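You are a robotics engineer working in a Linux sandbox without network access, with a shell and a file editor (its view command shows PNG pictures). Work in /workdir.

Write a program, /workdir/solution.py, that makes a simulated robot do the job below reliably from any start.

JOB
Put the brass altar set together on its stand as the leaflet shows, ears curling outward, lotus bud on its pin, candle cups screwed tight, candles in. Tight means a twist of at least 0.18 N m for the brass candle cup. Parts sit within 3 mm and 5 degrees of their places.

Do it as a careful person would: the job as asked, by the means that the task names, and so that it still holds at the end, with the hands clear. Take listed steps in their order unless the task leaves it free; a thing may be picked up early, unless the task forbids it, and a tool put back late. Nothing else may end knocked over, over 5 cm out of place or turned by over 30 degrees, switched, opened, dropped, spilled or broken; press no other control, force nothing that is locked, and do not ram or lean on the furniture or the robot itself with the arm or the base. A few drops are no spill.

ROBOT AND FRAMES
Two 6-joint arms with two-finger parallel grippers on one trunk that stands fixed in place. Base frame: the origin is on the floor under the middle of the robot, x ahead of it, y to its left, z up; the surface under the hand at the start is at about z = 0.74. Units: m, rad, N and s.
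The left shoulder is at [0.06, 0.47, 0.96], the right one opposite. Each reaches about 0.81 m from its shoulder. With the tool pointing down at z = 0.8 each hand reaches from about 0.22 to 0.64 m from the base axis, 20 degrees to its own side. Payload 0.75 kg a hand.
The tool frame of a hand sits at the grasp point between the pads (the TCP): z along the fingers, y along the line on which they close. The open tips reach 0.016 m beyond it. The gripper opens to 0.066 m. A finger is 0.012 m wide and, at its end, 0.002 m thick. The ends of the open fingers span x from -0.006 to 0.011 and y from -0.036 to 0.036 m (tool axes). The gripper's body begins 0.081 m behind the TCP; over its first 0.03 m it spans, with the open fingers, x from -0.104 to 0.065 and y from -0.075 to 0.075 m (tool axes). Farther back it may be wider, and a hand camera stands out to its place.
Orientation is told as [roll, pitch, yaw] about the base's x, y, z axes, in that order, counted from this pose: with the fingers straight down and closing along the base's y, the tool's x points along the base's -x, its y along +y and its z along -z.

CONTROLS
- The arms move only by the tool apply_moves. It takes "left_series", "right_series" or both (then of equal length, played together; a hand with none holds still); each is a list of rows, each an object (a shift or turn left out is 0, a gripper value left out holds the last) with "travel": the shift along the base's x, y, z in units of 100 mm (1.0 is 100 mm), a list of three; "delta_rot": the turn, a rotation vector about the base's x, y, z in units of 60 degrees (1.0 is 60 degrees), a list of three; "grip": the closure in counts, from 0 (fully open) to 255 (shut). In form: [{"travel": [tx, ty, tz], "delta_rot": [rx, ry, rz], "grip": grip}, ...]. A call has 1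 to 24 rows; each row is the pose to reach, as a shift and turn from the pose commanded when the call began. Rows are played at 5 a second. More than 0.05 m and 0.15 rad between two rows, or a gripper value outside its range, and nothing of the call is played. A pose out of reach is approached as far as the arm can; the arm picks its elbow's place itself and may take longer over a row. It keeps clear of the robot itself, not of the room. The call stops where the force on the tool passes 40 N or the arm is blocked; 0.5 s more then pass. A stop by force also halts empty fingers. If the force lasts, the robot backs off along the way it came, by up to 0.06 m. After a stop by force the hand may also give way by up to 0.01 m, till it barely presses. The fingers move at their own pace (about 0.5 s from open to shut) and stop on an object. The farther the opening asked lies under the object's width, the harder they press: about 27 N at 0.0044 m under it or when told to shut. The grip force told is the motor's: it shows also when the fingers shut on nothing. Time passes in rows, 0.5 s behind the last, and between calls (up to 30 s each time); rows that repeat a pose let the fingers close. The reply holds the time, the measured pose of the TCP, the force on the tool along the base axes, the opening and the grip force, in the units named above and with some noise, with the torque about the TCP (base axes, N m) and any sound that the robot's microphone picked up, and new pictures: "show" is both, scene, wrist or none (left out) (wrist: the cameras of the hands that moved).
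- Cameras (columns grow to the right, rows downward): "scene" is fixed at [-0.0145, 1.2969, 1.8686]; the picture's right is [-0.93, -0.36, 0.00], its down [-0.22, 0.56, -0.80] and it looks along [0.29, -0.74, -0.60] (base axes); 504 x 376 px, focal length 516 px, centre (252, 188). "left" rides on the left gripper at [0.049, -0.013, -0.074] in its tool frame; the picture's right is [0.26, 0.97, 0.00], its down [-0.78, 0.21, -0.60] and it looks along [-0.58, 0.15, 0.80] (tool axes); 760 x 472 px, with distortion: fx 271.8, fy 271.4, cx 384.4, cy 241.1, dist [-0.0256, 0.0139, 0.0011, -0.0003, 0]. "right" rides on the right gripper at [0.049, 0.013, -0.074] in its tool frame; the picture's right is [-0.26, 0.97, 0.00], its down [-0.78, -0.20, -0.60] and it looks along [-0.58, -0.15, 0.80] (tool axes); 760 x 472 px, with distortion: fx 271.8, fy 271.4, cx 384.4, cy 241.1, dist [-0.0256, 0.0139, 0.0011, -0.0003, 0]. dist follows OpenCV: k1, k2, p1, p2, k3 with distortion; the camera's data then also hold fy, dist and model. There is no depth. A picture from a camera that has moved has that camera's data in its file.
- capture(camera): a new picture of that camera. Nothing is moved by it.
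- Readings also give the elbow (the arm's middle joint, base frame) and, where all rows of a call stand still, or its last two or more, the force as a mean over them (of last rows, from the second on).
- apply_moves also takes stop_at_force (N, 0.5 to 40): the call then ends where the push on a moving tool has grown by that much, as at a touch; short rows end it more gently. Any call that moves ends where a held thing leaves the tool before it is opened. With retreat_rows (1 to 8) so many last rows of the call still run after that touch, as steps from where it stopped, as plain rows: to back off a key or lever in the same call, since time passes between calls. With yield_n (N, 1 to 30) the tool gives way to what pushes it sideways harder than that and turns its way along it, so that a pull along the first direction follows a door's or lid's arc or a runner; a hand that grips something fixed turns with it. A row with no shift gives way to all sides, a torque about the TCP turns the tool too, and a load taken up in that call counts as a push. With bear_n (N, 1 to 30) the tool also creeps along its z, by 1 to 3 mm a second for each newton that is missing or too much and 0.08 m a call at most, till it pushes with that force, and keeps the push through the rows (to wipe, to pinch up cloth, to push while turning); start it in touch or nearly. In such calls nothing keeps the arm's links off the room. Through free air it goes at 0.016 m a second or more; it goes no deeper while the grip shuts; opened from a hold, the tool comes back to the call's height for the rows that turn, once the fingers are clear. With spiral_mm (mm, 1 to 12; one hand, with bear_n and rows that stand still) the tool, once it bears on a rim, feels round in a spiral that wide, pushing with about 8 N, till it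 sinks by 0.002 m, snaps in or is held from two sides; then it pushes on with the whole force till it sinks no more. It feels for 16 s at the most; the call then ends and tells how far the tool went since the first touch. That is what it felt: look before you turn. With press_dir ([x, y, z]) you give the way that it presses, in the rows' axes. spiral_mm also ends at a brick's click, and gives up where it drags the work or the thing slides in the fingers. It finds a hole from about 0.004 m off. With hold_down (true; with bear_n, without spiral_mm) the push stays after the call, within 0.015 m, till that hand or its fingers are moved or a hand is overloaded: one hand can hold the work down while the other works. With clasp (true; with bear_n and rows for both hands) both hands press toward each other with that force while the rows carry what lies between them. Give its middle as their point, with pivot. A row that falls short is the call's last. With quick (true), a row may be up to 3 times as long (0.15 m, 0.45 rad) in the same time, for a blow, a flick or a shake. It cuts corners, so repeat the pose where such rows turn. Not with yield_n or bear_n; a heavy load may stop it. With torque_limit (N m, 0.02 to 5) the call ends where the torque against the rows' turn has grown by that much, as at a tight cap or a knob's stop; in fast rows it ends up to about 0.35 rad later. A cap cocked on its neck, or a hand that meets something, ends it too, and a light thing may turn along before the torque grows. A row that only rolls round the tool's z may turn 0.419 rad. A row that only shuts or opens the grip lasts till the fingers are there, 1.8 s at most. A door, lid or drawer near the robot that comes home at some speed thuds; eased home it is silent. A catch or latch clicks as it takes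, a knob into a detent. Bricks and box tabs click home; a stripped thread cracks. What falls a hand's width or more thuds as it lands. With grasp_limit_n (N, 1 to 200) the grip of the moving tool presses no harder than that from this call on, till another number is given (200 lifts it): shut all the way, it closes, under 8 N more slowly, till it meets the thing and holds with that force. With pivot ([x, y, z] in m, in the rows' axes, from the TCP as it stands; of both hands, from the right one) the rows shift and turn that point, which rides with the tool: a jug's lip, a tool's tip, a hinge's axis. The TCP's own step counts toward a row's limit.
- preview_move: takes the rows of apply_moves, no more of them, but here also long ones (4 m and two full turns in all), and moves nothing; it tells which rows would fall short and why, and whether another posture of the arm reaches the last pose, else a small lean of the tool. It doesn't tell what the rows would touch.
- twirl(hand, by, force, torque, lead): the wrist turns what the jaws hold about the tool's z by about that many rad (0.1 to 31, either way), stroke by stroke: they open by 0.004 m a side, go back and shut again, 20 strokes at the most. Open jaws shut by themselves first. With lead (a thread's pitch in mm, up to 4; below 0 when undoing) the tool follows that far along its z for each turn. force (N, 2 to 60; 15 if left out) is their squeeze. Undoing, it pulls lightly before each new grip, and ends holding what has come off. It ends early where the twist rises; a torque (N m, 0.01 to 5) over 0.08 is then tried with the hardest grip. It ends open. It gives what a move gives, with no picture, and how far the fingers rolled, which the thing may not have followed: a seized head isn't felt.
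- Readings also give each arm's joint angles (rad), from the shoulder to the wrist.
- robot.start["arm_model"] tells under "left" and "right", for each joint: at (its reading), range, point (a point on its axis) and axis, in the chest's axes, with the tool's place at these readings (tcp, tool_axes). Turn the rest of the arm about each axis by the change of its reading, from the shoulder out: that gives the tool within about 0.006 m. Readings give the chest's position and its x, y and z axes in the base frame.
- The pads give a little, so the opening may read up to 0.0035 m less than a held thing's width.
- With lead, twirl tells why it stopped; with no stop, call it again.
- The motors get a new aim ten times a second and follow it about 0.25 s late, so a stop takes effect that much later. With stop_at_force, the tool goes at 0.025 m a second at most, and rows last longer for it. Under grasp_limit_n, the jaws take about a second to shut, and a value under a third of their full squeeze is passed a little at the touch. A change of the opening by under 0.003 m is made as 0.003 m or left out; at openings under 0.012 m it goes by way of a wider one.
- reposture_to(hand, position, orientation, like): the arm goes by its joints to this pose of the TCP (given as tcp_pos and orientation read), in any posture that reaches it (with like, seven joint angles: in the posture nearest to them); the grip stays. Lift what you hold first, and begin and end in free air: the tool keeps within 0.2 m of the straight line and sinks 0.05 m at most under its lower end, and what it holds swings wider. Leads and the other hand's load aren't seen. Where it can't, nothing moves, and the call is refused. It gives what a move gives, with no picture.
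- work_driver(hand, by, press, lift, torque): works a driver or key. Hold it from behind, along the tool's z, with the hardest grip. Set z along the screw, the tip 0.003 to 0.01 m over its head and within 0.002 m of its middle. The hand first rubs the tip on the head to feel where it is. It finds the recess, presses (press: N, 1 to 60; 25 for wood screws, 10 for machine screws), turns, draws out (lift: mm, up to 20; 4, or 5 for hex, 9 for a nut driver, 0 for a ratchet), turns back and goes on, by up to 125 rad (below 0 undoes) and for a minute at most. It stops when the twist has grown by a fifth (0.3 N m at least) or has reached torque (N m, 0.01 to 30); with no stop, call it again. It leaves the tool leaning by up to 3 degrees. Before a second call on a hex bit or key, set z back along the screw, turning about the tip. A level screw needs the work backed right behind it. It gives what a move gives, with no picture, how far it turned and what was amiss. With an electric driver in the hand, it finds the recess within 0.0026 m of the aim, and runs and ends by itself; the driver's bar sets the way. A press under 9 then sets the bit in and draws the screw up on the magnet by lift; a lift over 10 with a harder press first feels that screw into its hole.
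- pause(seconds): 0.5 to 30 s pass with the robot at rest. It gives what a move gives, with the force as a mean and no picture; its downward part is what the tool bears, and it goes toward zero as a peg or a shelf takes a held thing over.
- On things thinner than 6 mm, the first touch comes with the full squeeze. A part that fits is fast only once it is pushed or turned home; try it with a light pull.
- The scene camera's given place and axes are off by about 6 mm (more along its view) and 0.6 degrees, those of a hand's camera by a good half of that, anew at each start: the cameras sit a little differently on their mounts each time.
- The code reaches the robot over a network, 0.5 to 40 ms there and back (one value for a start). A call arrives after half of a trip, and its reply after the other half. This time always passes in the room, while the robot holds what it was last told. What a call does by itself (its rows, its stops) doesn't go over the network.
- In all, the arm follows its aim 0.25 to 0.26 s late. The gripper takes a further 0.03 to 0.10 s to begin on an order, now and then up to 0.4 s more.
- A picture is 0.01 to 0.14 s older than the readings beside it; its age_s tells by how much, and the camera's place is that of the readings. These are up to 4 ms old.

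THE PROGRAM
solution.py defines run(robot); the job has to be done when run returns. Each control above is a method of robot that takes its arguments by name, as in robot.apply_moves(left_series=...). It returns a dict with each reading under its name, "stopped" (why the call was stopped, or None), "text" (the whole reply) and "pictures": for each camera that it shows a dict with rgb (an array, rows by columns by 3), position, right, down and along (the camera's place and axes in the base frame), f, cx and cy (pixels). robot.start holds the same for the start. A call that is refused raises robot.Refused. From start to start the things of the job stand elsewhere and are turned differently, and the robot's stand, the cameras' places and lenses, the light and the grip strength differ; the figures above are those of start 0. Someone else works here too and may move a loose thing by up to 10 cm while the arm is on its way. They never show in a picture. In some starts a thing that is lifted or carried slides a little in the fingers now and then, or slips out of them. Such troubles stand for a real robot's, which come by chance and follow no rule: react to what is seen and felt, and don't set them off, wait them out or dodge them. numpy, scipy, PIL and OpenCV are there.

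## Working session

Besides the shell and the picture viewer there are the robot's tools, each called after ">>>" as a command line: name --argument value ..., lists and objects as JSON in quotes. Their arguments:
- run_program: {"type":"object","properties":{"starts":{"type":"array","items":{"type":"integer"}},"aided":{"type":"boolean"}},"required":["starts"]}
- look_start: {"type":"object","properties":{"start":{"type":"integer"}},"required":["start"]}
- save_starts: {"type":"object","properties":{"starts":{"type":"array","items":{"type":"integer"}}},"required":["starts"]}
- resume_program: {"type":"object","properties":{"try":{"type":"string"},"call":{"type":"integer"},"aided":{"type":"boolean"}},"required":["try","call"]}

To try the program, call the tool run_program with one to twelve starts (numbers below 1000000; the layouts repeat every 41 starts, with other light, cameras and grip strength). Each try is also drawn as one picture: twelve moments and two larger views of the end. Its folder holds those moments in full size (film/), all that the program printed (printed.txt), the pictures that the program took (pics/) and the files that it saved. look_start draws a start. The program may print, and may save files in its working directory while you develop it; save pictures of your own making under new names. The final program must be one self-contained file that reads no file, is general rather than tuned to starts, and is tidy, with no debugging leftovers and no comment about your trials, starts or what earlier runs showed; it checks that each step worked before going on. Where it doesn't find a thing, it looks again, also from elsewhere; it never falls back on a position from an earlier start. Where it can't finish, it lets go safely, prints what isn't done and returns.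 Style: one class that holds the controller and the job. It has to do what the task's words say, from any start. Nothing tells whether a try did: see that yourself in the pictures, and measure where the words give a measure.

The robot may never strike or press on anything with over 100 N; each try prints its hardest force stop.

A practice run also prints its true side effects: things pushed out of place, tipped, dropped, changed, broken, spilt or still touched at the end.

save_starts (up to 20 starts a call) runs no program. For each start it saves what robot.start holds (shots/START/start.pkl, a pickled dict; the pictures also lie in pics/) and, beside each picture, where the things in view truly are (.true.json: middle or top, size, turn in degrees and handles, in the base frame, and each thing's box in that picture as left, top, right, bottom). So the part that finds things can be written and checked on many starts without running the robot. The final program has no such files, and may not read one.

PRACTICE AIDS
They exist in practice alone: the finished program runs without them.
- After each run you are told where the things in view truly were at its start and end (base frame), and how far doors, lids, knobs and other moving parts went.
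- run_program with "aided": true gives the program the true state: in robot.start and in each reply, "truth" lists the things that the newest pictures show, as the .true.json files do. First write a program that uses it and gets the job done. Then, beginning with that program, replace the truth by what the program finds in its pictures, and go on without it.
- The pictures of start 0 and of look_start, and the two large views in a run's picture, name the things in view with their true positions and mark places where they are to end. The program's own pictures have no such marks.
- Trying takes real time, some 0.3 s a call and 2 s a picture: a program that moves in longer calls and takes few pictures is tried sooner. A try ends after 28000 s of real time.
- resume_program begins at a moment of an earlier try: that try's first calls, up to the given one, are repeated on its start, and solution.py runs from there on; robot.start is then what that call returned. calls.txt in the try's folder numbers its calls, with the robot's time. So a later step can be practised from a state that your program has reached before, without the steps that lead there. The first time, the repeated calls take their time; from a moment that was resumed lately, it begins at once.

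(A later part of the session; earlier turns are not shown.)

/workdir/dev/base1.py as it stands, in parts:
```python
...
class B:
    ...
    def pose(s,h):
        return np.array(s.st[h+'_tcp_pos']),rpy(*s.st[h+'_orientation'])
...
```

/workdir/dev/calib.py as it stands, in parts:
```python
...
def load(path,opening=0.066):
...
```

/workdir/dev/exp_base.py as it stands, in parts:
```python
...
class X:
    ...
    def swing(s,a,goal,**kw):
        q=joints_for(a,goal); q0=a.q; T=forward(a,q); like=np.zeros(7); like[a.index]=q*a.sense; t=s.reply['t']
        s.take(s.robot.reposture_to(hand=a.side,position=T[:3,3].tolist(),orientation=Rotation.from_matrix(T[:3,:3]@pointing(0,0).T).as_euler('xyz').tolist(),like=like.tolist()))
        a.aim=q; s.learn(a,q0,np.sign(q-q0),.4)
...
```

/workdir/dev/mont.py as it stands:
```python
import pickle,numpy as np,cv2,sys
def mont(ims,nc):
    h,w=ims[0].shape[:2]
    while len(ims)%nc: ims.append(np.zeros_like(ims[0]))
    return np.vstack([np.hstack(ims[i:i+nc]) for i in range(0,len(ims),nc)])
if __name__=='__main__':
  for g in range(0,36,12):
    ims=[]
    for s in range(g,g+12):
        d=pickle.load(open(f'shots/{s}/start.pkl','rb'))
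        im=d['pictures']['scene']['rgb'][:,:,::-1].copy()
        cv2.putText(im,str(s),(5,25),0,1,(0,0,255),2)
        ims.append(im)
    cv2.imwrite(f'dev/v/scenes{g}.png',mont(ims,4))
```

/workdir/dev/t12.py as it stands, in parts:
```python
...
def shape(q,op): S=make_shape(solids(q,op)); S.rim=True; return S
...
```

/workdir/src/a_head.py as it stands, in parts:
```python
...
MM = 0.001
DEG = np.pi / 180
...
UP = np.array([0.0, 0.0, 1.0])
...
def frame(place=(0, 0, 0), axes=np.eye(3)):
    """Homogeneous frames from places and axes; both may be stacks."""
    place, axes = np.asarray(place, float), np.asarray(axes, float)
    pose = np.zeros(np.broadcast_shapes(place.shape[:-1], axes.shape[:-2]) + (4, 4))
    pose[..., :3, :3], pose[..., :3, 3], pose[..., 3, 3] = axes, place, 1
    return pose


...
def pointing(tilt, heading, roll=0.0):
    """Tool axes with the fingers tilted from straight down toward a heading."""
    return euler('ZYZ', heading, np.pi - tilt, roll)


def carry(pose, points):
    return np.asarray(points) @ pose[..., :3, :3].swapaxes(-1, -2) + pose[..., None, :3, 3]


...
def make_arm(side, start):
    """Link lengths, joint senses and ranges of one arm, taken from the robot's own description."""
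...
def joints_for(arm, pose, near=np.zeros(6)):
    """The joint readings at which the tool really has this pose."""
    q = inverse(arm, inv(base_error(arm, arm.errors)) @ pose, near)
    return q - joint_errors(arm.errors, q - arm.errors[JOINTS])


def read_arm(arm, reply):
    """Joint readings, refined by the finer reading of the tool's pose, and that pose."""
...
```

View /workdir/dev/v/a.png

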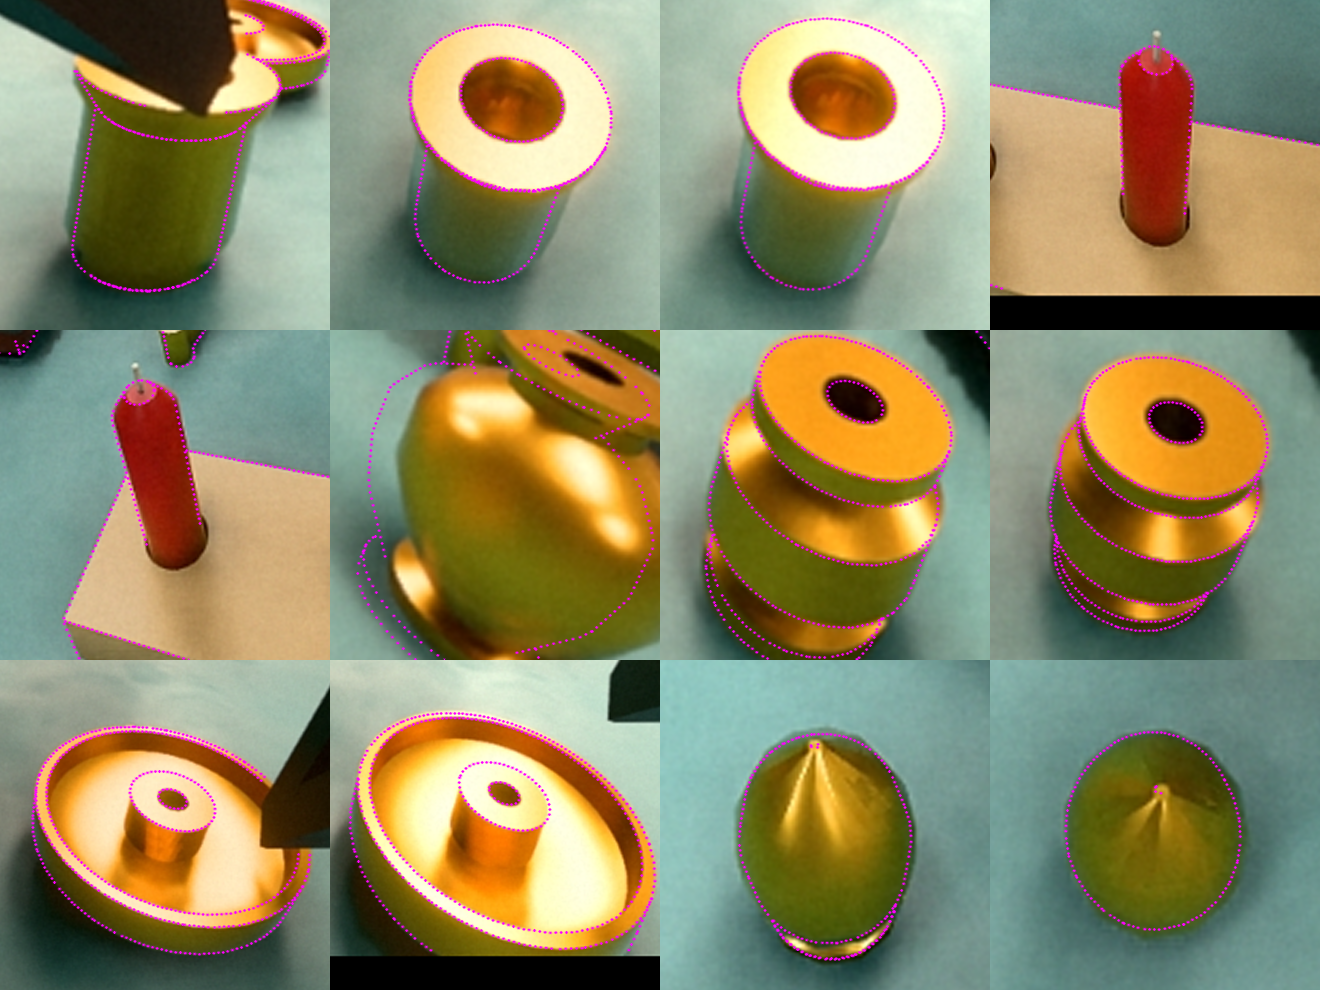

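```bash
cd /workdir/src && cat > b_shapes.py <<'E'


# ---------------------------------------------------------------- shapes of the parts (mm, origin under the middle)

TURNED = {  # convex pieces as (radius, height) outlines, and the radii of the circles on the top face
    'bell': ([[(22.8, 0), (22.8, 9), (16.8, 17.7), (8.1, 26.1)], [(8, 25.6), (11, 26.6), (11, 30)]], [3.3]),
    'vase': ([[(11.5, 0), (11.5, 2.8), (9, 5.3)], [(9, 5.3), (14.7, 15), (16.8, 22), (16.8, 28.5), (13.7, 33.4), (7.2, 38.3)],
              [(7.2, 38.3), (11, 42), (11, 45)]], [3.3]),
    'pan': ([[(10, 0), (28.9, 7.4), (28.9, 14.7)]], [26.7, 9.3, 3.2]),
    'neck': ([[(10.2, 0), (10.2, 2), (7.1, 5.2)], [(7.1, 5.2), (11.9, 7.8), (11.9, 15.5), (7.2, 19)],
              [(7.2, 19), (10.4, 21), (10.4, 24)]], [3.2]),
    'cup': ([[(12, 0), (13.3, 1.5), (13.3, 28)], [(13.3, 28), (15.9, 33), (15.9, 34)]], [8.1]),
    'bud': ([[(10.4, 0), (10.4, 1), (7.5, 3.4)],
             [(7.5, 3.4), (12.3, 8.2), (13.5, 16.3), (11.6, 24.6), (5.8, 31.9), (0.6, 37)]], []),
    'candle': ([[(6.5, 0), (6.5, 57.4), (3, 63)]], []),
}
ROD_SPAN, ROD_TOP, FOOT_TOP, PLATE_TOP = 135.2, 161, 36, 38.6
SOCKET_SPAN, SOCKET_TOP, POT_TOP = 48.5, 61.8, 74
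SLOTS, CANDLE_HOLES = (12.4, 67.4), (-38, -82)
EAR_OUTER = [(-5.3, 0), (-3.6, 12.2), (2.9, 24.4), (12, 32.9), (22, 38.9)]
EAR_INNER = [(5.3, 0), (7.4, 12.1), (12.6, 23.8), (18.7, 29.5), (23.8, 34.3)]
SIGNS = list(itertools.product((-1, 1), repeat=2))


def ring(radius, z, x=0, y=0, count=28):
    angles = np.arange(count) * 2 * np.pi / count
    return np.c_[x + radius * np.cos(angles), y + radius * np.sin(angles), np.full(count, float(z))]


def lathe(outline, x=0, y=0, count=28):
    return np.vstack([ring(radius, z, x, y, count) for radius, z in outline])


def oblong(a, b, z, x=0, y=0):
    return np.array([[x - a, y - b, z], [x + a, y - b, z], [x + a, y + b, z], [x - a, y + b, z]], float)


def block(levels, x=0, bevel=0):
    """A stack of oblongs, each (half length, half width, height)."""
    cuts = [(0, bevel), (bevel, 0)] if bevel else [(0, 0)]
    return np.vstack([oblong(a - i, b - j, z, x) for a, b, z in levels for i, j in cuts])


def prism(points, half_width):
    return np.array([[x, y, z] for x, z in points for y in (-half_width, half_width)], float)


def make_shape(solids, marks=(), rim_only=False):
    """Edges, faces and bounding primitives of a union of convex solids, with flat loops drawn on it."""
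    solids = [np.asarray(solid, float) * MM for solid in solids]
    planes, ends, normals = [], [], []
    for solid in solids:
        hull = ConvexHull(solid)
        planes.append(hull.equations[np.unique(hull.equations.round(5), axis=0, return_index=True)[1]])
        face, corner = np.nonzero(hull.neighbors > np.arange(len(hull.neighbors))[:, None])
        sides = hull.equations[np.c_[face, hull.neighbors[face, corner]], :3]
        bent = (sides[:, 0] * sides[:, 1]).sum(1) < 0.9999
        ends.append(solid[hull.simplices[face[:, None], (corner[:, None] + [1, 2]) % 3]][bent])
        normals.append(sides[bent])
    sharp = [(sides[:, 0] * sides[:, 1]).sum(1) < 0.82 for sides in normals]
    for loop in marks:
        ends.append(np.stack([loop, np.roll(loop, -1, 0)], 1) * MM)
        normals.append(np.tile(UP, (len(loop), 2, 1)))
        sharp.append(np.ones(len(loop), bool))
    low, high = np.array([s.min(0) for s in solids]), np.array([s.max(0) for s in solids])
    centres, halves, middle = (low + high) / 2, (high - low) / 2, (low.min(0) + high.max(0)) / 2
    turned = [norm((s - c)[:, :2], axis=1).max() < 1.01 * h[:2].min() for s, c, h in zip(solids, centres, halves)]
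    corners = np.vstack(solids)
    return Record(solids=solids, corners=corners, planes=np.vstack(planes),
                  first=np.cumsum([0] + [len(p) for p in planes[:-1]]), ends=np.vstack(ends),
                  normals=np.vstack(normals), sharp=np.concatenate(sharp), rim_only=rim_only,
                  centres=centres, halves=halves, rounding=halves[:, 0] * turned,
                  middle=middle, radius=norm(corners - middle, axis=1).max())


def make_shapes():
    shapes = {}
    for kind, (pieces, circles) in TURNED.items():
        top = pieces[-1][-1][1]
        shapes[kind] = make_shape([lathe(piece, count=36) for piece in pieces], [ring(r, top) for r in circles])
    rods = (-ROD_SPAN, ROD_SPAN)
    shapes['stand'] = make_shape(
        [block([(184.1, 64, 8.4), (185, 64.9, 10.4), (185, 64.9, 21.4), (184.6, 64.5, 22.9), (183.5, 63.4, 24),
                (182, 61.9, 24.4)], bevel=1.5),
         block([(51, 38.1, 24.4), (51, 38.1, 28.4)]), block([(46.1, 32.1, 28.4), (46.1, 32.1, PLATE_TOP)])]
        + [lathe([(34, 24.4), (34, 29.6), (26.3, FOOT_TOP)], x, count=40) for x in rods]
        + [lathe([(2.9, FOOT_TOP), (2.9, ROD_TOP)], x, count=16) for x in rods],
        [ring(5.7, PLATE_TOP, 28.1 * i, 16.1 * j, 16) for i, j in SIGNS])
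    shapes['holder'] = make_shape([block([(100, 22, 0), (100, 22, 20)])], [oblong(4.1, 6.7, 20, x) for x in SLOTS])
    shapes['pot'] = make_shape(
        [block([(40, 26, 48.7), (40, 26, POT_TOP)]), block([(37, 19.7, 25.8), (40.3, 28.3, 35.8), (40.3, 28.3, 48.7)], bevel=4)]
        + [block([(9.5, 10.6, 44.9), (9.5, 10.6, SOCKET_TOP)], 47.6 * i) for i in (-1, 1)]
        + [lathe([(3.6, 0), (7.3, 25.8)], 28.1 * i, 15.9 * j, 12) for i, j in SIGNS],
        [oblong(36.1, 22.4, POT_TOP)] + [oblong(4.45, 6.6, SOCKET_TOP, SOCKET_SPAN * i) for i in (-1, 1)])
    shapes['lid'] = make_shape(
        [block([(34.4, 20, 0), (34.4, 20, 6.5)]),
         np.vstack([block([(39.3, 27.1, 6.5), (39.3, 27.1, 10.1)], bevel=4.8),
                    block([(33.1, 20.4, 20.2), (11.1, 11.3, 30.4)], bevel=2)]),
         lathe([(10.7, 28.4), (10.7, 39.4)]), lathe([(3, 39.4), (3, 47.7), (1.5, 50)], count=12)])
    shapes['ear'] = make_shape(
        [block([(2.5, 4.9, -14.5), (3.8, 6.2, -11.7), (3.8, 6.2, 0)]), prism(ring(4.8, 0, 25.9, 38.4, 16)[:, :2], 8)]
        + [prism(EAR_OUTER[i:i + 2] + EAR_INNER[i:i + 2], 8) for i in range(4)], rim_only=True)
    return shapes


def finger_solids(opening):
    """Blade, heel and root of both fingers in tool axes; their inner faces close in toward the tips."""
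    def slab(points):
        return np.array([[x, opening / MM / 2 + 0.099 * (15 - z) + side * thick, z]
                         for x, z, thick in points for side in (0, 1)])
    blade = slab([(-2.6, 15.3, 1.8), (7.1, 15.3, 1.8), (16.1, -30.5, 17.6), (19.5, -44, 19.7), (-26.9, -51.6, 20)])
    heel = slab([(x, z, 19.7) for x, z, _ in ring(9.6, 0, 16.5, -50, 16)])
    root = slab([(-26.9, -51.6, 19.7), (16.9, -51.6, 19.7), (16.9, -81, 21), (-22.4, -81, 21)])
    return [solid * [1, side, 1] for solid in (blade, heel, root) for side in (1, -1)]


def distance_to(shape, points):
    """Distance of points, given in the shape's axes, from the boxes and cylinders round its pieces."""
    beyond = abs(points[..., None, :] - shape.centres) - shape.halves
    flat = np.maximum(beyond[..., :2] + shape.rounding[:, None], 0)
    side = np.hypot(flat[..., 0], flat[..., 1]) - shape.rounding
    return np.hypot(np.maximum(side, 0), np.maximum(beyond[..., 2], 0)).min(-1)
E
cat > c_vision.py <<'E'


# ---------------------------------------------------------------- pictures

def camera_pose(picture):
    axes = np.array([picture['right'], picture['down'], picture['along']], float).T
    return frame(picture['position'], Rotation.from_matrix(axes).as_matrix())


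def make_view(picture):
    """A picture with its lens, its log colours, their slopes, and how much each pixel differs from the table."""
    colours = cv2.GaussianBlur(np.log(picture['rgb'].astype(np.float32) + 25), (0, 0), 0.7)
    colours = colours * np.float32(np.sqrt(3)) + colours.mean(2, keepdims=True) * np.float32(3 ** -0.5 - 3 ** 0.5)
    warmth = (colours[..., 0] - colours[..., 2]) / np.float32(np.sqrt(3))
    soft = cv2.GaussianBlur(colours, (0, 0), 0.8)
    return Record(rgb=picture['rgb'], colours=colours, foreground=np.clip(warmth / 0.3, 0, 1),
                  slopes=[cv2.Sobel(soft, cv2.CV_32F, i, 1 - i, scale=0.25) for i in (1, 0)],
                  focal=np.array([picture['f'], picture.get('fy', picture['f'])]),
                  centre=np.array([picture['cx'], picture['cy']]), lens=np.array(picture.get('dist', np.zeros(5))),
                  free=np.ones(warmth.shape, np.float32), pose=camera_pose(picture))


def pixels(view, points):
    """Pixels of points given in the camera's axes; points far outside the field of view stay outside."""
    flat = points[..., :2] / np.maximum(points[..., 2:], 1e-3)
    x, y = flat[..., 0], flat[..., 1]
    k1, k2, p1, p2, _ = view.lens
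    square = np.minimum(x * x + y * y, 4)
    gain = 1 + k1 * square + k2 * square ** 2 + np.clip(2 * p1 * y + 2 * p2 * x, -0.1, 0.1)
    return np.stack([x * gain + p2 * square, y * gain + p1 * square], -1) * view.focal + view.centre


def project(view, points):
    return pixels(view, (points - view.pose[:3, 3]) @ view.pose[:3, :3])


def sample(image, spots):
    """Bilinear samples at a 2-D array of pixels; zero outside the picture."""
    return cv2.remap(image, np.clip(spots, -9, 9999).astype(np.float32), None, cv2.INTER_LINEAR)


def silhouette(view, solids, pose):
    """The pixels that convex solids cover."""
    covered = np.zeros(view.free.shape, np.uint8)
    for solid in solids:
        points = carry(inv(view.pose) @ pose, solid)
        front, back = points[points[:, 2] >= 0.004], points[points[:, 2] < 0.004]
        if len(front):
            share = (front[:, None, 2:] - 0.004) / (front[:, None, 2:] - back[:, 2:])
            points = np.vstack([front, (front[:, None] + share * (back - front[:, None])).reshape(-1, 3)])
            points = points / points[:, 2:]
            loop = points[cv2.convexHull(points[:, :2].astype(np.float32), returnPoints=False)[:, 0]]
            loop = np.linspace(loop, np.roll(loop, -1, 0), 12, endpoint=False, axis=1).reshape(-1, 3)
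            cv2.fillPoly(covered, [(np.clip(pixels(view, loop), -2e4, 2e4) * 16).astype(np.int32)], 1, shift=4)
    return covered


def hidden(shape, points, eye):
    """Which points the shape hides from the eye, all in the shape's axes."""
    here = points @ shape.planes[:, :3].T + shape.planes[:, 3]
    there = shape.planes[:, :3] @ eye + shape.planes[:, 3]
    with np.errstate(divide='ignore', invalid='ignore'):
        share = here / (here - there)
    enter = np.maximum.reduceat(np.where(here > 0, np.where(there > 0, 2, share), 0), shape.first, axis=1)
    leave = np.minimum.reduceat(np.where((here <= 0) & (there > 0), share, 1), shape.first, axis=1)
    return (enter < leave).any(1)


def outline(view, shape, pose, others=(), spacing=3.0, rim_only=False):
    """Evenly spaced points on the visible edges of a shape, with their pixels and outward normals."""
    eye = carry(inv(pose), view.pose[None, :3, 3])[0]
    facing = ((eye - shape.ends[:, :1]) * shape.normals).sum(2) > 0
    limb = facing[:, 0] != facing[:, 1]
    rim_only = rim_only or shape.rim_only
    edges = np.nonzero(limb if rim_only else limb | (facing[:, 0] & shape.sharp))[0]
    start, along = shape.ends[edges, 0], shape.ends[edges, 1] - shape.ends[edges, 0]
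    sight = start + along / 2 - eye
    counts = norm(np.cross(along, sight), axis=1) / np.maximum((sight ** 2).sum(1), 9e-4) * view.focal[0] / spacing
    marks = np.arange(0.5, counts.sum() - 1e-6)
    i = np.searchsorted(np.cumsum(counts), marks)
    points = start[i] + along[i] * (1 - (np.cumsum(counts)[i] - marks) / counts[i])[:, None]
    outward = shape.normals[edges[i]].sum(1)
    outward /= norm(outward, axis=1)[:, None] + 1e-9
    across = np.cross(along[i], points - eye)
    across *= (np.where((across * outward).sum(1) < 0, -1, 1) / (norm(across, axis=1) + 1e-12))[:, None]
    spots = project(view, carry(pose, points))
    keep = sample(view.free, spots[None])[0] > 0.99 if len(i) else np.zeros(0, bool)
    keep[keep] = ~hidden(shape, (points + 2e-4 * outward)[keep], eye)
    if rim_only:
        keep[keep] = ~hidden(shape, (eye + 3 * (points + 3e-4 * across - eye))[keep], eye)
    for other, place in others:
        relative = inv(place) @ pose
        origin = carry(relative, eye[None])[0]
        ends = carry(relative, points + 2e-4 * outward)
        rays = ends - origin
        share = np.clip((rays @ (other.middle - origin)) / (rays * rays).sum(1), 0, 1)
        near = keep & (norm(origin + share[:, None] * rays - other.middle, axis=1) < other.radius)
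        if near.any():
            keep[near] = ~hidden(other, ends[near], origin)
    points, spots = points[keep], spots[keep]
    tangent = project(view, carry(pose, points + 1e-3 * along[i][keep])) - spots
    normals = tangent[:, ::-1] * [1, -1] / (norm(tangent, axis=1)[:, None] + 1e-12)
    side = ((project(view, carry(pose, points + 1e-4 * across[keep])) - spots) * normals).sum(1)
    return Record(points=points, spots=spots, normals=normals * np.where(side < 0, -1, 1)[:, None],
                  limb=limb[edges[i]][keep], share=keep.mean() if len(keep) else 0.0)


def edges_near(view, line, reach):
    """Offsets and strengths of the colour steps along each normal of an outline."""
    steps = np.arange(-reach, reach + 0.01, 0.5)
    normals = line.normals[:, None]
    spots, tangents = line.spots[:, None] + steps[:, None] * normals, normals[..., ::-1] * [-1, 1]
    change = sum(sample(view.colours, spots + 0.7 * normals + k * tangents)
                 - sample(view.colours, spots - 0.7 * normals + k * tangents) for k in (-1, 0, 1)) / 3
    size = norm(change, axis=2) * (sample(view.free, spots) > 0.99)
    before, at, after = size[:, :-2], size[:, 1:-1], size[:, 2:]
    peak = (at >= before) & (at > after) & (before > 0) & (after > 0)
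    fine = np.clip((before - after) / np.minimum(before - 2 * at + after, -1e-6), -1, 1) / 4
    return steps[1:-1] + fine, peak * (at ** 2 / (at ** 2 + 0.15 ** 2)) ** 2


def pull(edges, at, width):
    """How far, and how surely, the picture's edges pull outline points that have moved by `at`."""
    offsets, strengths = edges
    offsets = offsets - at[:, None]
    weights = strengths * np.exp(-0.5 * (offsets / width) ** 2)
    total = weights.sum(1)
    return (weights * offsets).sum(1) / (total + 1e-9), total / (total + 0.25)


def pixel_slopes(view, pose, line):
    """Pixel shift along each normal for a step of the thing (shift, and turn about its origin)."""
    axes, levers = view.pose[:3, :3], line.points @ pose[:3, :3].T
    points = (pose[:3, 3] + levers - view.pose[:3, 3]) @ axes
    flat = line.normals * view.focal / points[:, 2:]
    shift = np.c_[flat, -(flat * points[:, :2]).sum(1) / points[:, 2]] @ axes.T
    return np.c_[shift, np.cross(levers, shift)]


def lever(offset):
    """Turns a step about one point into the same step about a point that lies `offset` from it."""
    matrix = np.eye(6)
    matrix[:3, 3:] = np.cross(np.eye(3), offset).T
    return matrix


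def contrast(view, line, poses, depth=2.0):
    """For each pose: summed foreground inside less outside the outline, and the number of points seen."""
    spots = project(view, carry(poses, line.points))
    seen = sample(view.free, spots)
    step = sample(view.foreground, spots - depth * line.normals) - sample(view.foreground, spots + depth * line.normals)
    return (step * seen).sum(1), seen.sum(1)


def edginess(view, line, poses):
    """For each pose: summed strength of the colour steps across the outline, and the number of points seen."""
    spots = project(view, carry(poses, line.points))
    seen = sample(view.free, spots)
    x, y = (sample(slope, spots) for slope in view.slopes)
    nx, ny = line.normals[:, :1], line.normals[:, 1:]
    across, along = ((x * nx + y * ny) ** 2).sum(2), ((y * nx - x * ny) ** 2).sum(2)
    return (np.maximum(across - 2 * along, 0) / (across + 0.15 ** 2) * seen).sum(1), seen.sum(1)


def match(views, shape, poses, others=(), measures=(contrast, edginess), spacing=4.0):
    """How well the pictures show the shape at each of some nearby poses (0 to 1), and on how many points."""
    base = poses[norm(poses[:, :3, 3] - poses[:, :3, 3].mean(0), axis=1).argmin()]
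    score, count = np.zeros(len(poses)), np.zeros(len(poses))
    for measure in measures:
        total, count = np.zeros(len(poses)), np.zeros(len(poses))
        for view in views:
            line = outline(view, shape, base, others, spacing, rim_only=measure is contrast)
            if len(line.points) >= 6:
                value, seen = measure(view, line, poses)
                total, count = total + value, count + seen
        score += total / (count + 8) / len(measures)
    return score, count


def lattice(*ranges):
    """All combinations of evenly spaced values; each range is (half extent, step)."""
    axes = [np.arange(-round(extent / step), round(extent / step) + 1) * step for extent, step in ranges]
    return np.stack(np.meshgrid(*axes, indexing='ij'), -1).reshape(-1, len(axes))
E
cd ../dev && cat > t13.py <<'E'
import pickle
for f in('a_head','b_shapes','c_vision'): exec(open(f'../src/{f}.py').read())
from mont import mont
np.set_printoptions(suppress=True,precision=2,linewidth=170)
W=[]
for s in range(40):
    st=pickle.load(open(f'../shots/{s}/start.pkl','rb'))
    for h in('left','right'):
        im=st['pictures'][h]['rgb'][:140].astype(float); l=np.log(im+25); m=(l[...,1]-l[...,0]>.08)&(l[...,1]>np.log(80)); W.append(np.r_[np.median((l[...,0]-l[...,2])[m]),np.percentile((l[...,0]-l[...,2])[m],97),np.median(im[m],0)])
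print(np.percentile(W,[0,5,50,95,100],axis=0))
xs=np.arange(.1,.85,.01); ys=np.arange(-.75,.75,.01); G=np.stack(np.meshgrid(xs,ys,[.75],indexing='ij'),-1)[:,:,0]; cnt=0*G[...,0]
POSES=eval(open('poses.txt').read())
for h,sg in(('left',-1),('right',1)):
    arm=make_arm(h,st); arm.errors=np.zeros(21); v=make_view(st['pictures'][h]); tool=read_arm(arm,st)[1]; M=inv(tool)@v.pose
    v.free=1-silhouette(v,[x*MM for x in finger_solids(.066)],tool).astype('f4')
    for x,y,z,tilt,head,roll in POSES:
        T=frame([x,-sg*y,z],pointing(tilt*DEG,sg*head*DEG,sg*roll*DEG)); v.pose=T@M
        cnt+=(sample(v.free,project(v,G))>.9)&(norm(G-v.pose[:3,3],axis=-1)<.46)
        if sg>0: print(np.degrees(joints_for(arm,T)))
for r in cnt[::-4,::-2]: print(''.join('%x'%min(c,15) for c in r.astype(int)))
E
echo "[(.42,.10,1.04,-8,0,0),(.48,.12,1.0,12,70,30),(.55,.2,1.0,20,10,0),(.30,.12,1.0,-15,35,-20),(.30,.40,1.0,-15,0,0),(.46,.40,1.0,0,-10,0),(.60,.42,1.0,12,0,0),(.40,.28,1.02,25,55,0)]" > poses.txt; python3 t13.py
```

```text
[[ -0.38  -0.28  84.   125.   122.  ]
 [ -0.36  -0.22  87.95 128.   126.95]
 [ -0.28  -0.15 112.   158.   158.  ]
 [ -0.23   0.05 138.15 192.55 192.05]
 [ -0.07   0.29 173.   207.   209.  ]]
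[ 43.65  46.56  20.92   6.26 118.18  46.33]
[37.46 32.53 54.68  6.47 82.68 -2.8 ]
[31.4  28.46 62.97 -7.63 70.01 22.84]
[ 53.35  23.36  70.23   4.76 100.65  -1.35]
[ 13.48  -9.57 113.59   3.46  90.59  13.07]
[ 9.91  9.75 89.01  0.   81.24 19.91]
[ 5.72 29.85 59.2  -1.21 79.01  5.82]
[ 22.5   -7.02 109.32  15.67  57.23 -38.64]
000000000011111111111100000000000000000000000000000001111111111110000000000
000000001111111111111111112211111100000001111112211111111111111111100000000
000011111111111112222222222322111100120001111223222222222211111111111110000
000111111111122333333333333332211223343322112233333333333333221111111111000
001111111222233333345433333333322344444443233333333334543333332222111111100
011111122222334444555444444564335555565555533465444444555444443222221111110
011111122223334444455433455555575555565555575555554334554444433322221111110
111111111223444344455557765555545444464445545555567755554443444322111111111
011222212222222222234455555444555565545565555444555554432222222222212222110
000111122222222222334555445545557777666777755545444555433222222222221111000
001111112222222223334443433354477777767777774443334344433322222222211111100
001111111222222233344322223345666667767766666543322223443332222222111111100
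001111111122222222223322222346777666545666777643222223332222222221111111100
001222222222111111123333333335555544444445555533333333321111111222222222100
001122211111111111112333333333322433323334223333333333211111111111112221100
001111111111111111111222222222222211101112222222222222111111111111111111100
000111111111111111111111112111111111121111111111211111111111111111111111000
000111111111111111110000000011111122222221111110000000011111111111111111000
000011111111100000000000000000122222222222221000000000000000001111111110000
```

```bash
cd /workdir; ls; ls src dev runs; wc -l src/*; cat src/a_head.py
```

```text
dev
pics
runs
shots
solution.py
src
start0
dev:
base0.py
base1.py
cal0.pkl
cal1.pkl
calib.py
crop.py
exp1.py
exp2.py
exp3.py
exp_base.py
fing.pkl
geo.py
models.py
mont.py
poses.txt
show.py
stands.pkl
t1.py
t10.py
t11.py
t12.py
t13.py
t2.py
t3.py
t4.py
t5.py
t6.py
t7.py
t8.py
t9.py
v
vis.py

runs:
002_start1
004_start0
005_start0
006_start0
007_start0
008_start0
009_start0
010_start0

src:
a_head.py
b_shapes.py
c_vision.py
  151 src/a_head.py
  122 src/b_shapes.py
  183 src/c_vision.py
  456 total
"""Puts the brass altar set together on its stand with two soft arms and their hand cameras."""
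import itertools
from types import SimpleNamespace as Record

import cv2
import numpy as np
from numpy.linalg import inv, norm
from scipy.optimize import linear_sum_assignment
from scipy.spatial import ConvexHull
from scipy.spatial.transform import Rotation

MM = 0.001
DEG = np.pi / 180
TABLE = 0.74
UP = np.array([0.0, 0.0, 1.0])


# ---------------------------------------------------------------- rigid frames

def frame(place=(0, 0, 0), axes=np.eye(3)):
    """Homogeneous frames from places and axes; both may be stacks."""
    place, axes = np.asarray(place, float), np.asarray(axes, float)
    pose = np.zeros(np.broadcast_shapes(place.shape[:-1], axes.shape[:-2]) + (4, 4))
    pose[..., :3, :3], pose[..., :3, 3], pose[..., 3, 3] = axes, place, 1
    return pose


def turn(vector):
    return Rotation.from_rotvec(vector).as_matrix()


def euler(order, *angles):
    return Rotation.from_euler(order, np.stack(np.broadcast_arrays(*angles), -1)).as_matrix()


def upright(x, y, z, yaw=0.0):
    return frame((x, y, z), turn(yaw * UP))


def pointing(tilt, heading, roll=0.0):
    """Tool axes with the fingers tilted from straight down toward a heading."""
    return euler('ZYZ', heading, np.pi - tilt, roll)


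def carry(pose, points):
    return np.asarray(points) @ pose[..., :3, :3].swapaxes(-1, -2) + pose[..., None, :3, 3]


def shifted(pose, shift):
    return frame(pose[..., :3, 3] + shift, pose[..., :3, :3])


def nudged(pose, step):
    """The pose after a small shift and turn about its own origin, both in the outer axes."""
    return frame(pose[:3, 3] + step[:3], turn(step[3:]) @ pose[:3, :3])


def gap(goal, pose):
    """The step that nudges pose onto goal."""
    rotation = Rotation.from_matrix(goal[..., :3, :3] @ pose[..., :3, :3].swapaxes(-1, -2))
    return np.concatenate([goal[..., :3, 3] - pose[..., :3, 3], rotation.as_rotvec()], -1)


def wrap(angle):
    return (angle + np.pi) % (2 * np.pi) - np.pi


# ---------------------------------------------------------------- arm kinematics

def make_arm(side, start):
    """Link lengths, joint senses and ranges of one arm, taken from the robot's own description."""
    model = start['arm_model'][side]
    index = [i for i, axis in enumerate(model['axis']) if norm(axis) > 0.5]
    points, axes = np.array(model['point'])[index], np.array(model['axis'])[index]
    upper, fore, hand = points[2] - points[1], points[4] - points[2], model['tcp'] - points[4]
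    sense = np.sign([axes[0, 2], 1, 1, axes[3] @ fore, 1, axes[5] @ hand])
    outward = np.cross(axes[1], UP)
    return Record(
        side=side, index=index, sense=sense, shoulder=points[1] + start['chest position'],
        upper=norm(upper), fore=norm(fore), hand=norm(hand),
        crank=np.arctan2(upper @ outward, upper[2]) - model['at'][index[1]],
        limits=np.sort(np.array(model['range'])[index] * sense[:, None]).T)


def forward(arm, q):
    """Tool poses for joint angles: waist, shoulder, elbow, forearm roll, wrist pitch, wrist roll."""
    waist, shoulder, elbow, *wrist = np.moveaxis(q, -1, 0)
    fore = euler('ZY', waist, shoulder + elbow)
    axes = fore @ euler('ZYZ', *wrist)
    upper = euler('ZY', waist, shoulder + arm.crank)
    return frame(arm.shoulder + arm.upper * upper[..., 2] + arm.fore * fore[..., 2] + arm.hand * axes[..., 2], axes)


def inverse(arm, pose, near=np.zeros(6)):
    """Joint angles for tool poses, the wrist on the branch nearer to `near`; the elbow is straight out of reach."""
    x, y, z = np.moveaxis(pose[..., :3, 3] - arm.hand * pose[..., :3, 2] - arm.shoulder, -1, 0)
    span = np.sqrt(x * x + y * y + z * z)
    bend = np.arccos(np.clip((span ** 2 - arm.upper ** 2 - arm.fore ** 2) / (2 * arm.upper * arm.fore), -1, 1))
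    lean = np.arccos(z / span) - np.arctan2(arm.fore * np.sin(bend), arm.upper + arm.fore * np.cos(bend))
    waist = np.arctan2(y, x)
    m = euler('ZY', waist, lean + bend).swapaxes(-1, -2) @ pose[..., :3, :3]
    roll = np.arctan2(m[..., 1, 2], m[..., 0, 2])
    twist = wrap(np.arctan2(m[..., 1, 0] - m[..., 0, 1], m[..., 0, 0] + m[..., 1, 1]) - roll)
    flip = abs(wrap(roll - near[..., 3])) > np.pi / 2
    pitch = np.arccos(np.clip(m[..., 2, 2], -1, 1)) * (1 - 2 * flip)
    return np.stack([waist, lean - arm.crank, bend + arm.crank,
                     wrap(roll + np.pi * flip), pitch, wrap(twist + np.pi * flip)], -1)


def wrist_loads(q):
    """Smoothed sense of the hand's weight on the three wrist joints, which takes up their play."""
    fore = euler('ZY', q[..., 0], q[..., 1] + q[..., 2])
    pitch = (fore @ euler('ZY', q[..., 3], 0))[..., 1]
    axes = fore @ euler('ZYZ', q[..., 3], q[..., 4], q[..., 5])
    moment = np.cross(axes @ HAND_WEIGHT, -UP)
    loads = np.stack([(moment * axis).sum(-1) for axis in (fore[..., 2], pitch, axes[..., 2])], -1)
    return np.tanh(loads / 0.03)


HAND_WEIGHT = 7.8 * np.array([-0.01, 0.0, 0.09])
JOINTS, BASE, MOUNT, PLAY = slice(0, 6), slice(6, 12), slice(12, 18), slice(18, 21)


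def joint_errors(errors, q):
    return errors[JOINTS] + np.concatenate([0 * q[..., :3], errors[PLAY] * wrist_loads(q)], -1)


def base_error(arm, errors):
    return nudged(frame(arm.shoulder), errors[BASE]) @ frame(-arm.shoulder)


def true_pose(arm, q, errors=None):
    """Where the tool really is at joint readings q."""
    errors = arm.errors if errors is None else errors
    return base_error(arm, errors) @ forward(arm, q + joint_errors(errors, q))


def joints_for(arm, pose, near=np.zeros(6)):
    """The joint readings at which the tool really has this pose."""
    q = inverse(arm, inv(base_error(arm, arm.errors)) @ pose, near)
    return q - joint_errors(arm.errors, q - arm.errors[JOINTS])


def read_arm(arm, reply):
    """Joint readings, refined by the finer reading of the tool's pose, and that pose."""
    q = np.array(reply[arm.side + '_joint angles'])[arm.index] * arm.sense
    pose = frame(reply[arm.side + '_tcp_pos'], euler('xyz', *reply[arm.side + '_orientation']) @ pointing(0, 0))
    weight = np.array([1, 1, 1, 0.1, 0.1, 0.1]) * 10
    here = forward(arm, q)
    slope = gap(forward(arm, q + 1e-5 * np.eye(6)), here).T / 1e-5 * weight[:, None]
    return q + np.linalg.solve(slope.T @ slope + np.eye(6), slope.T @ (gap(pose, here) * weight)), pose
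```

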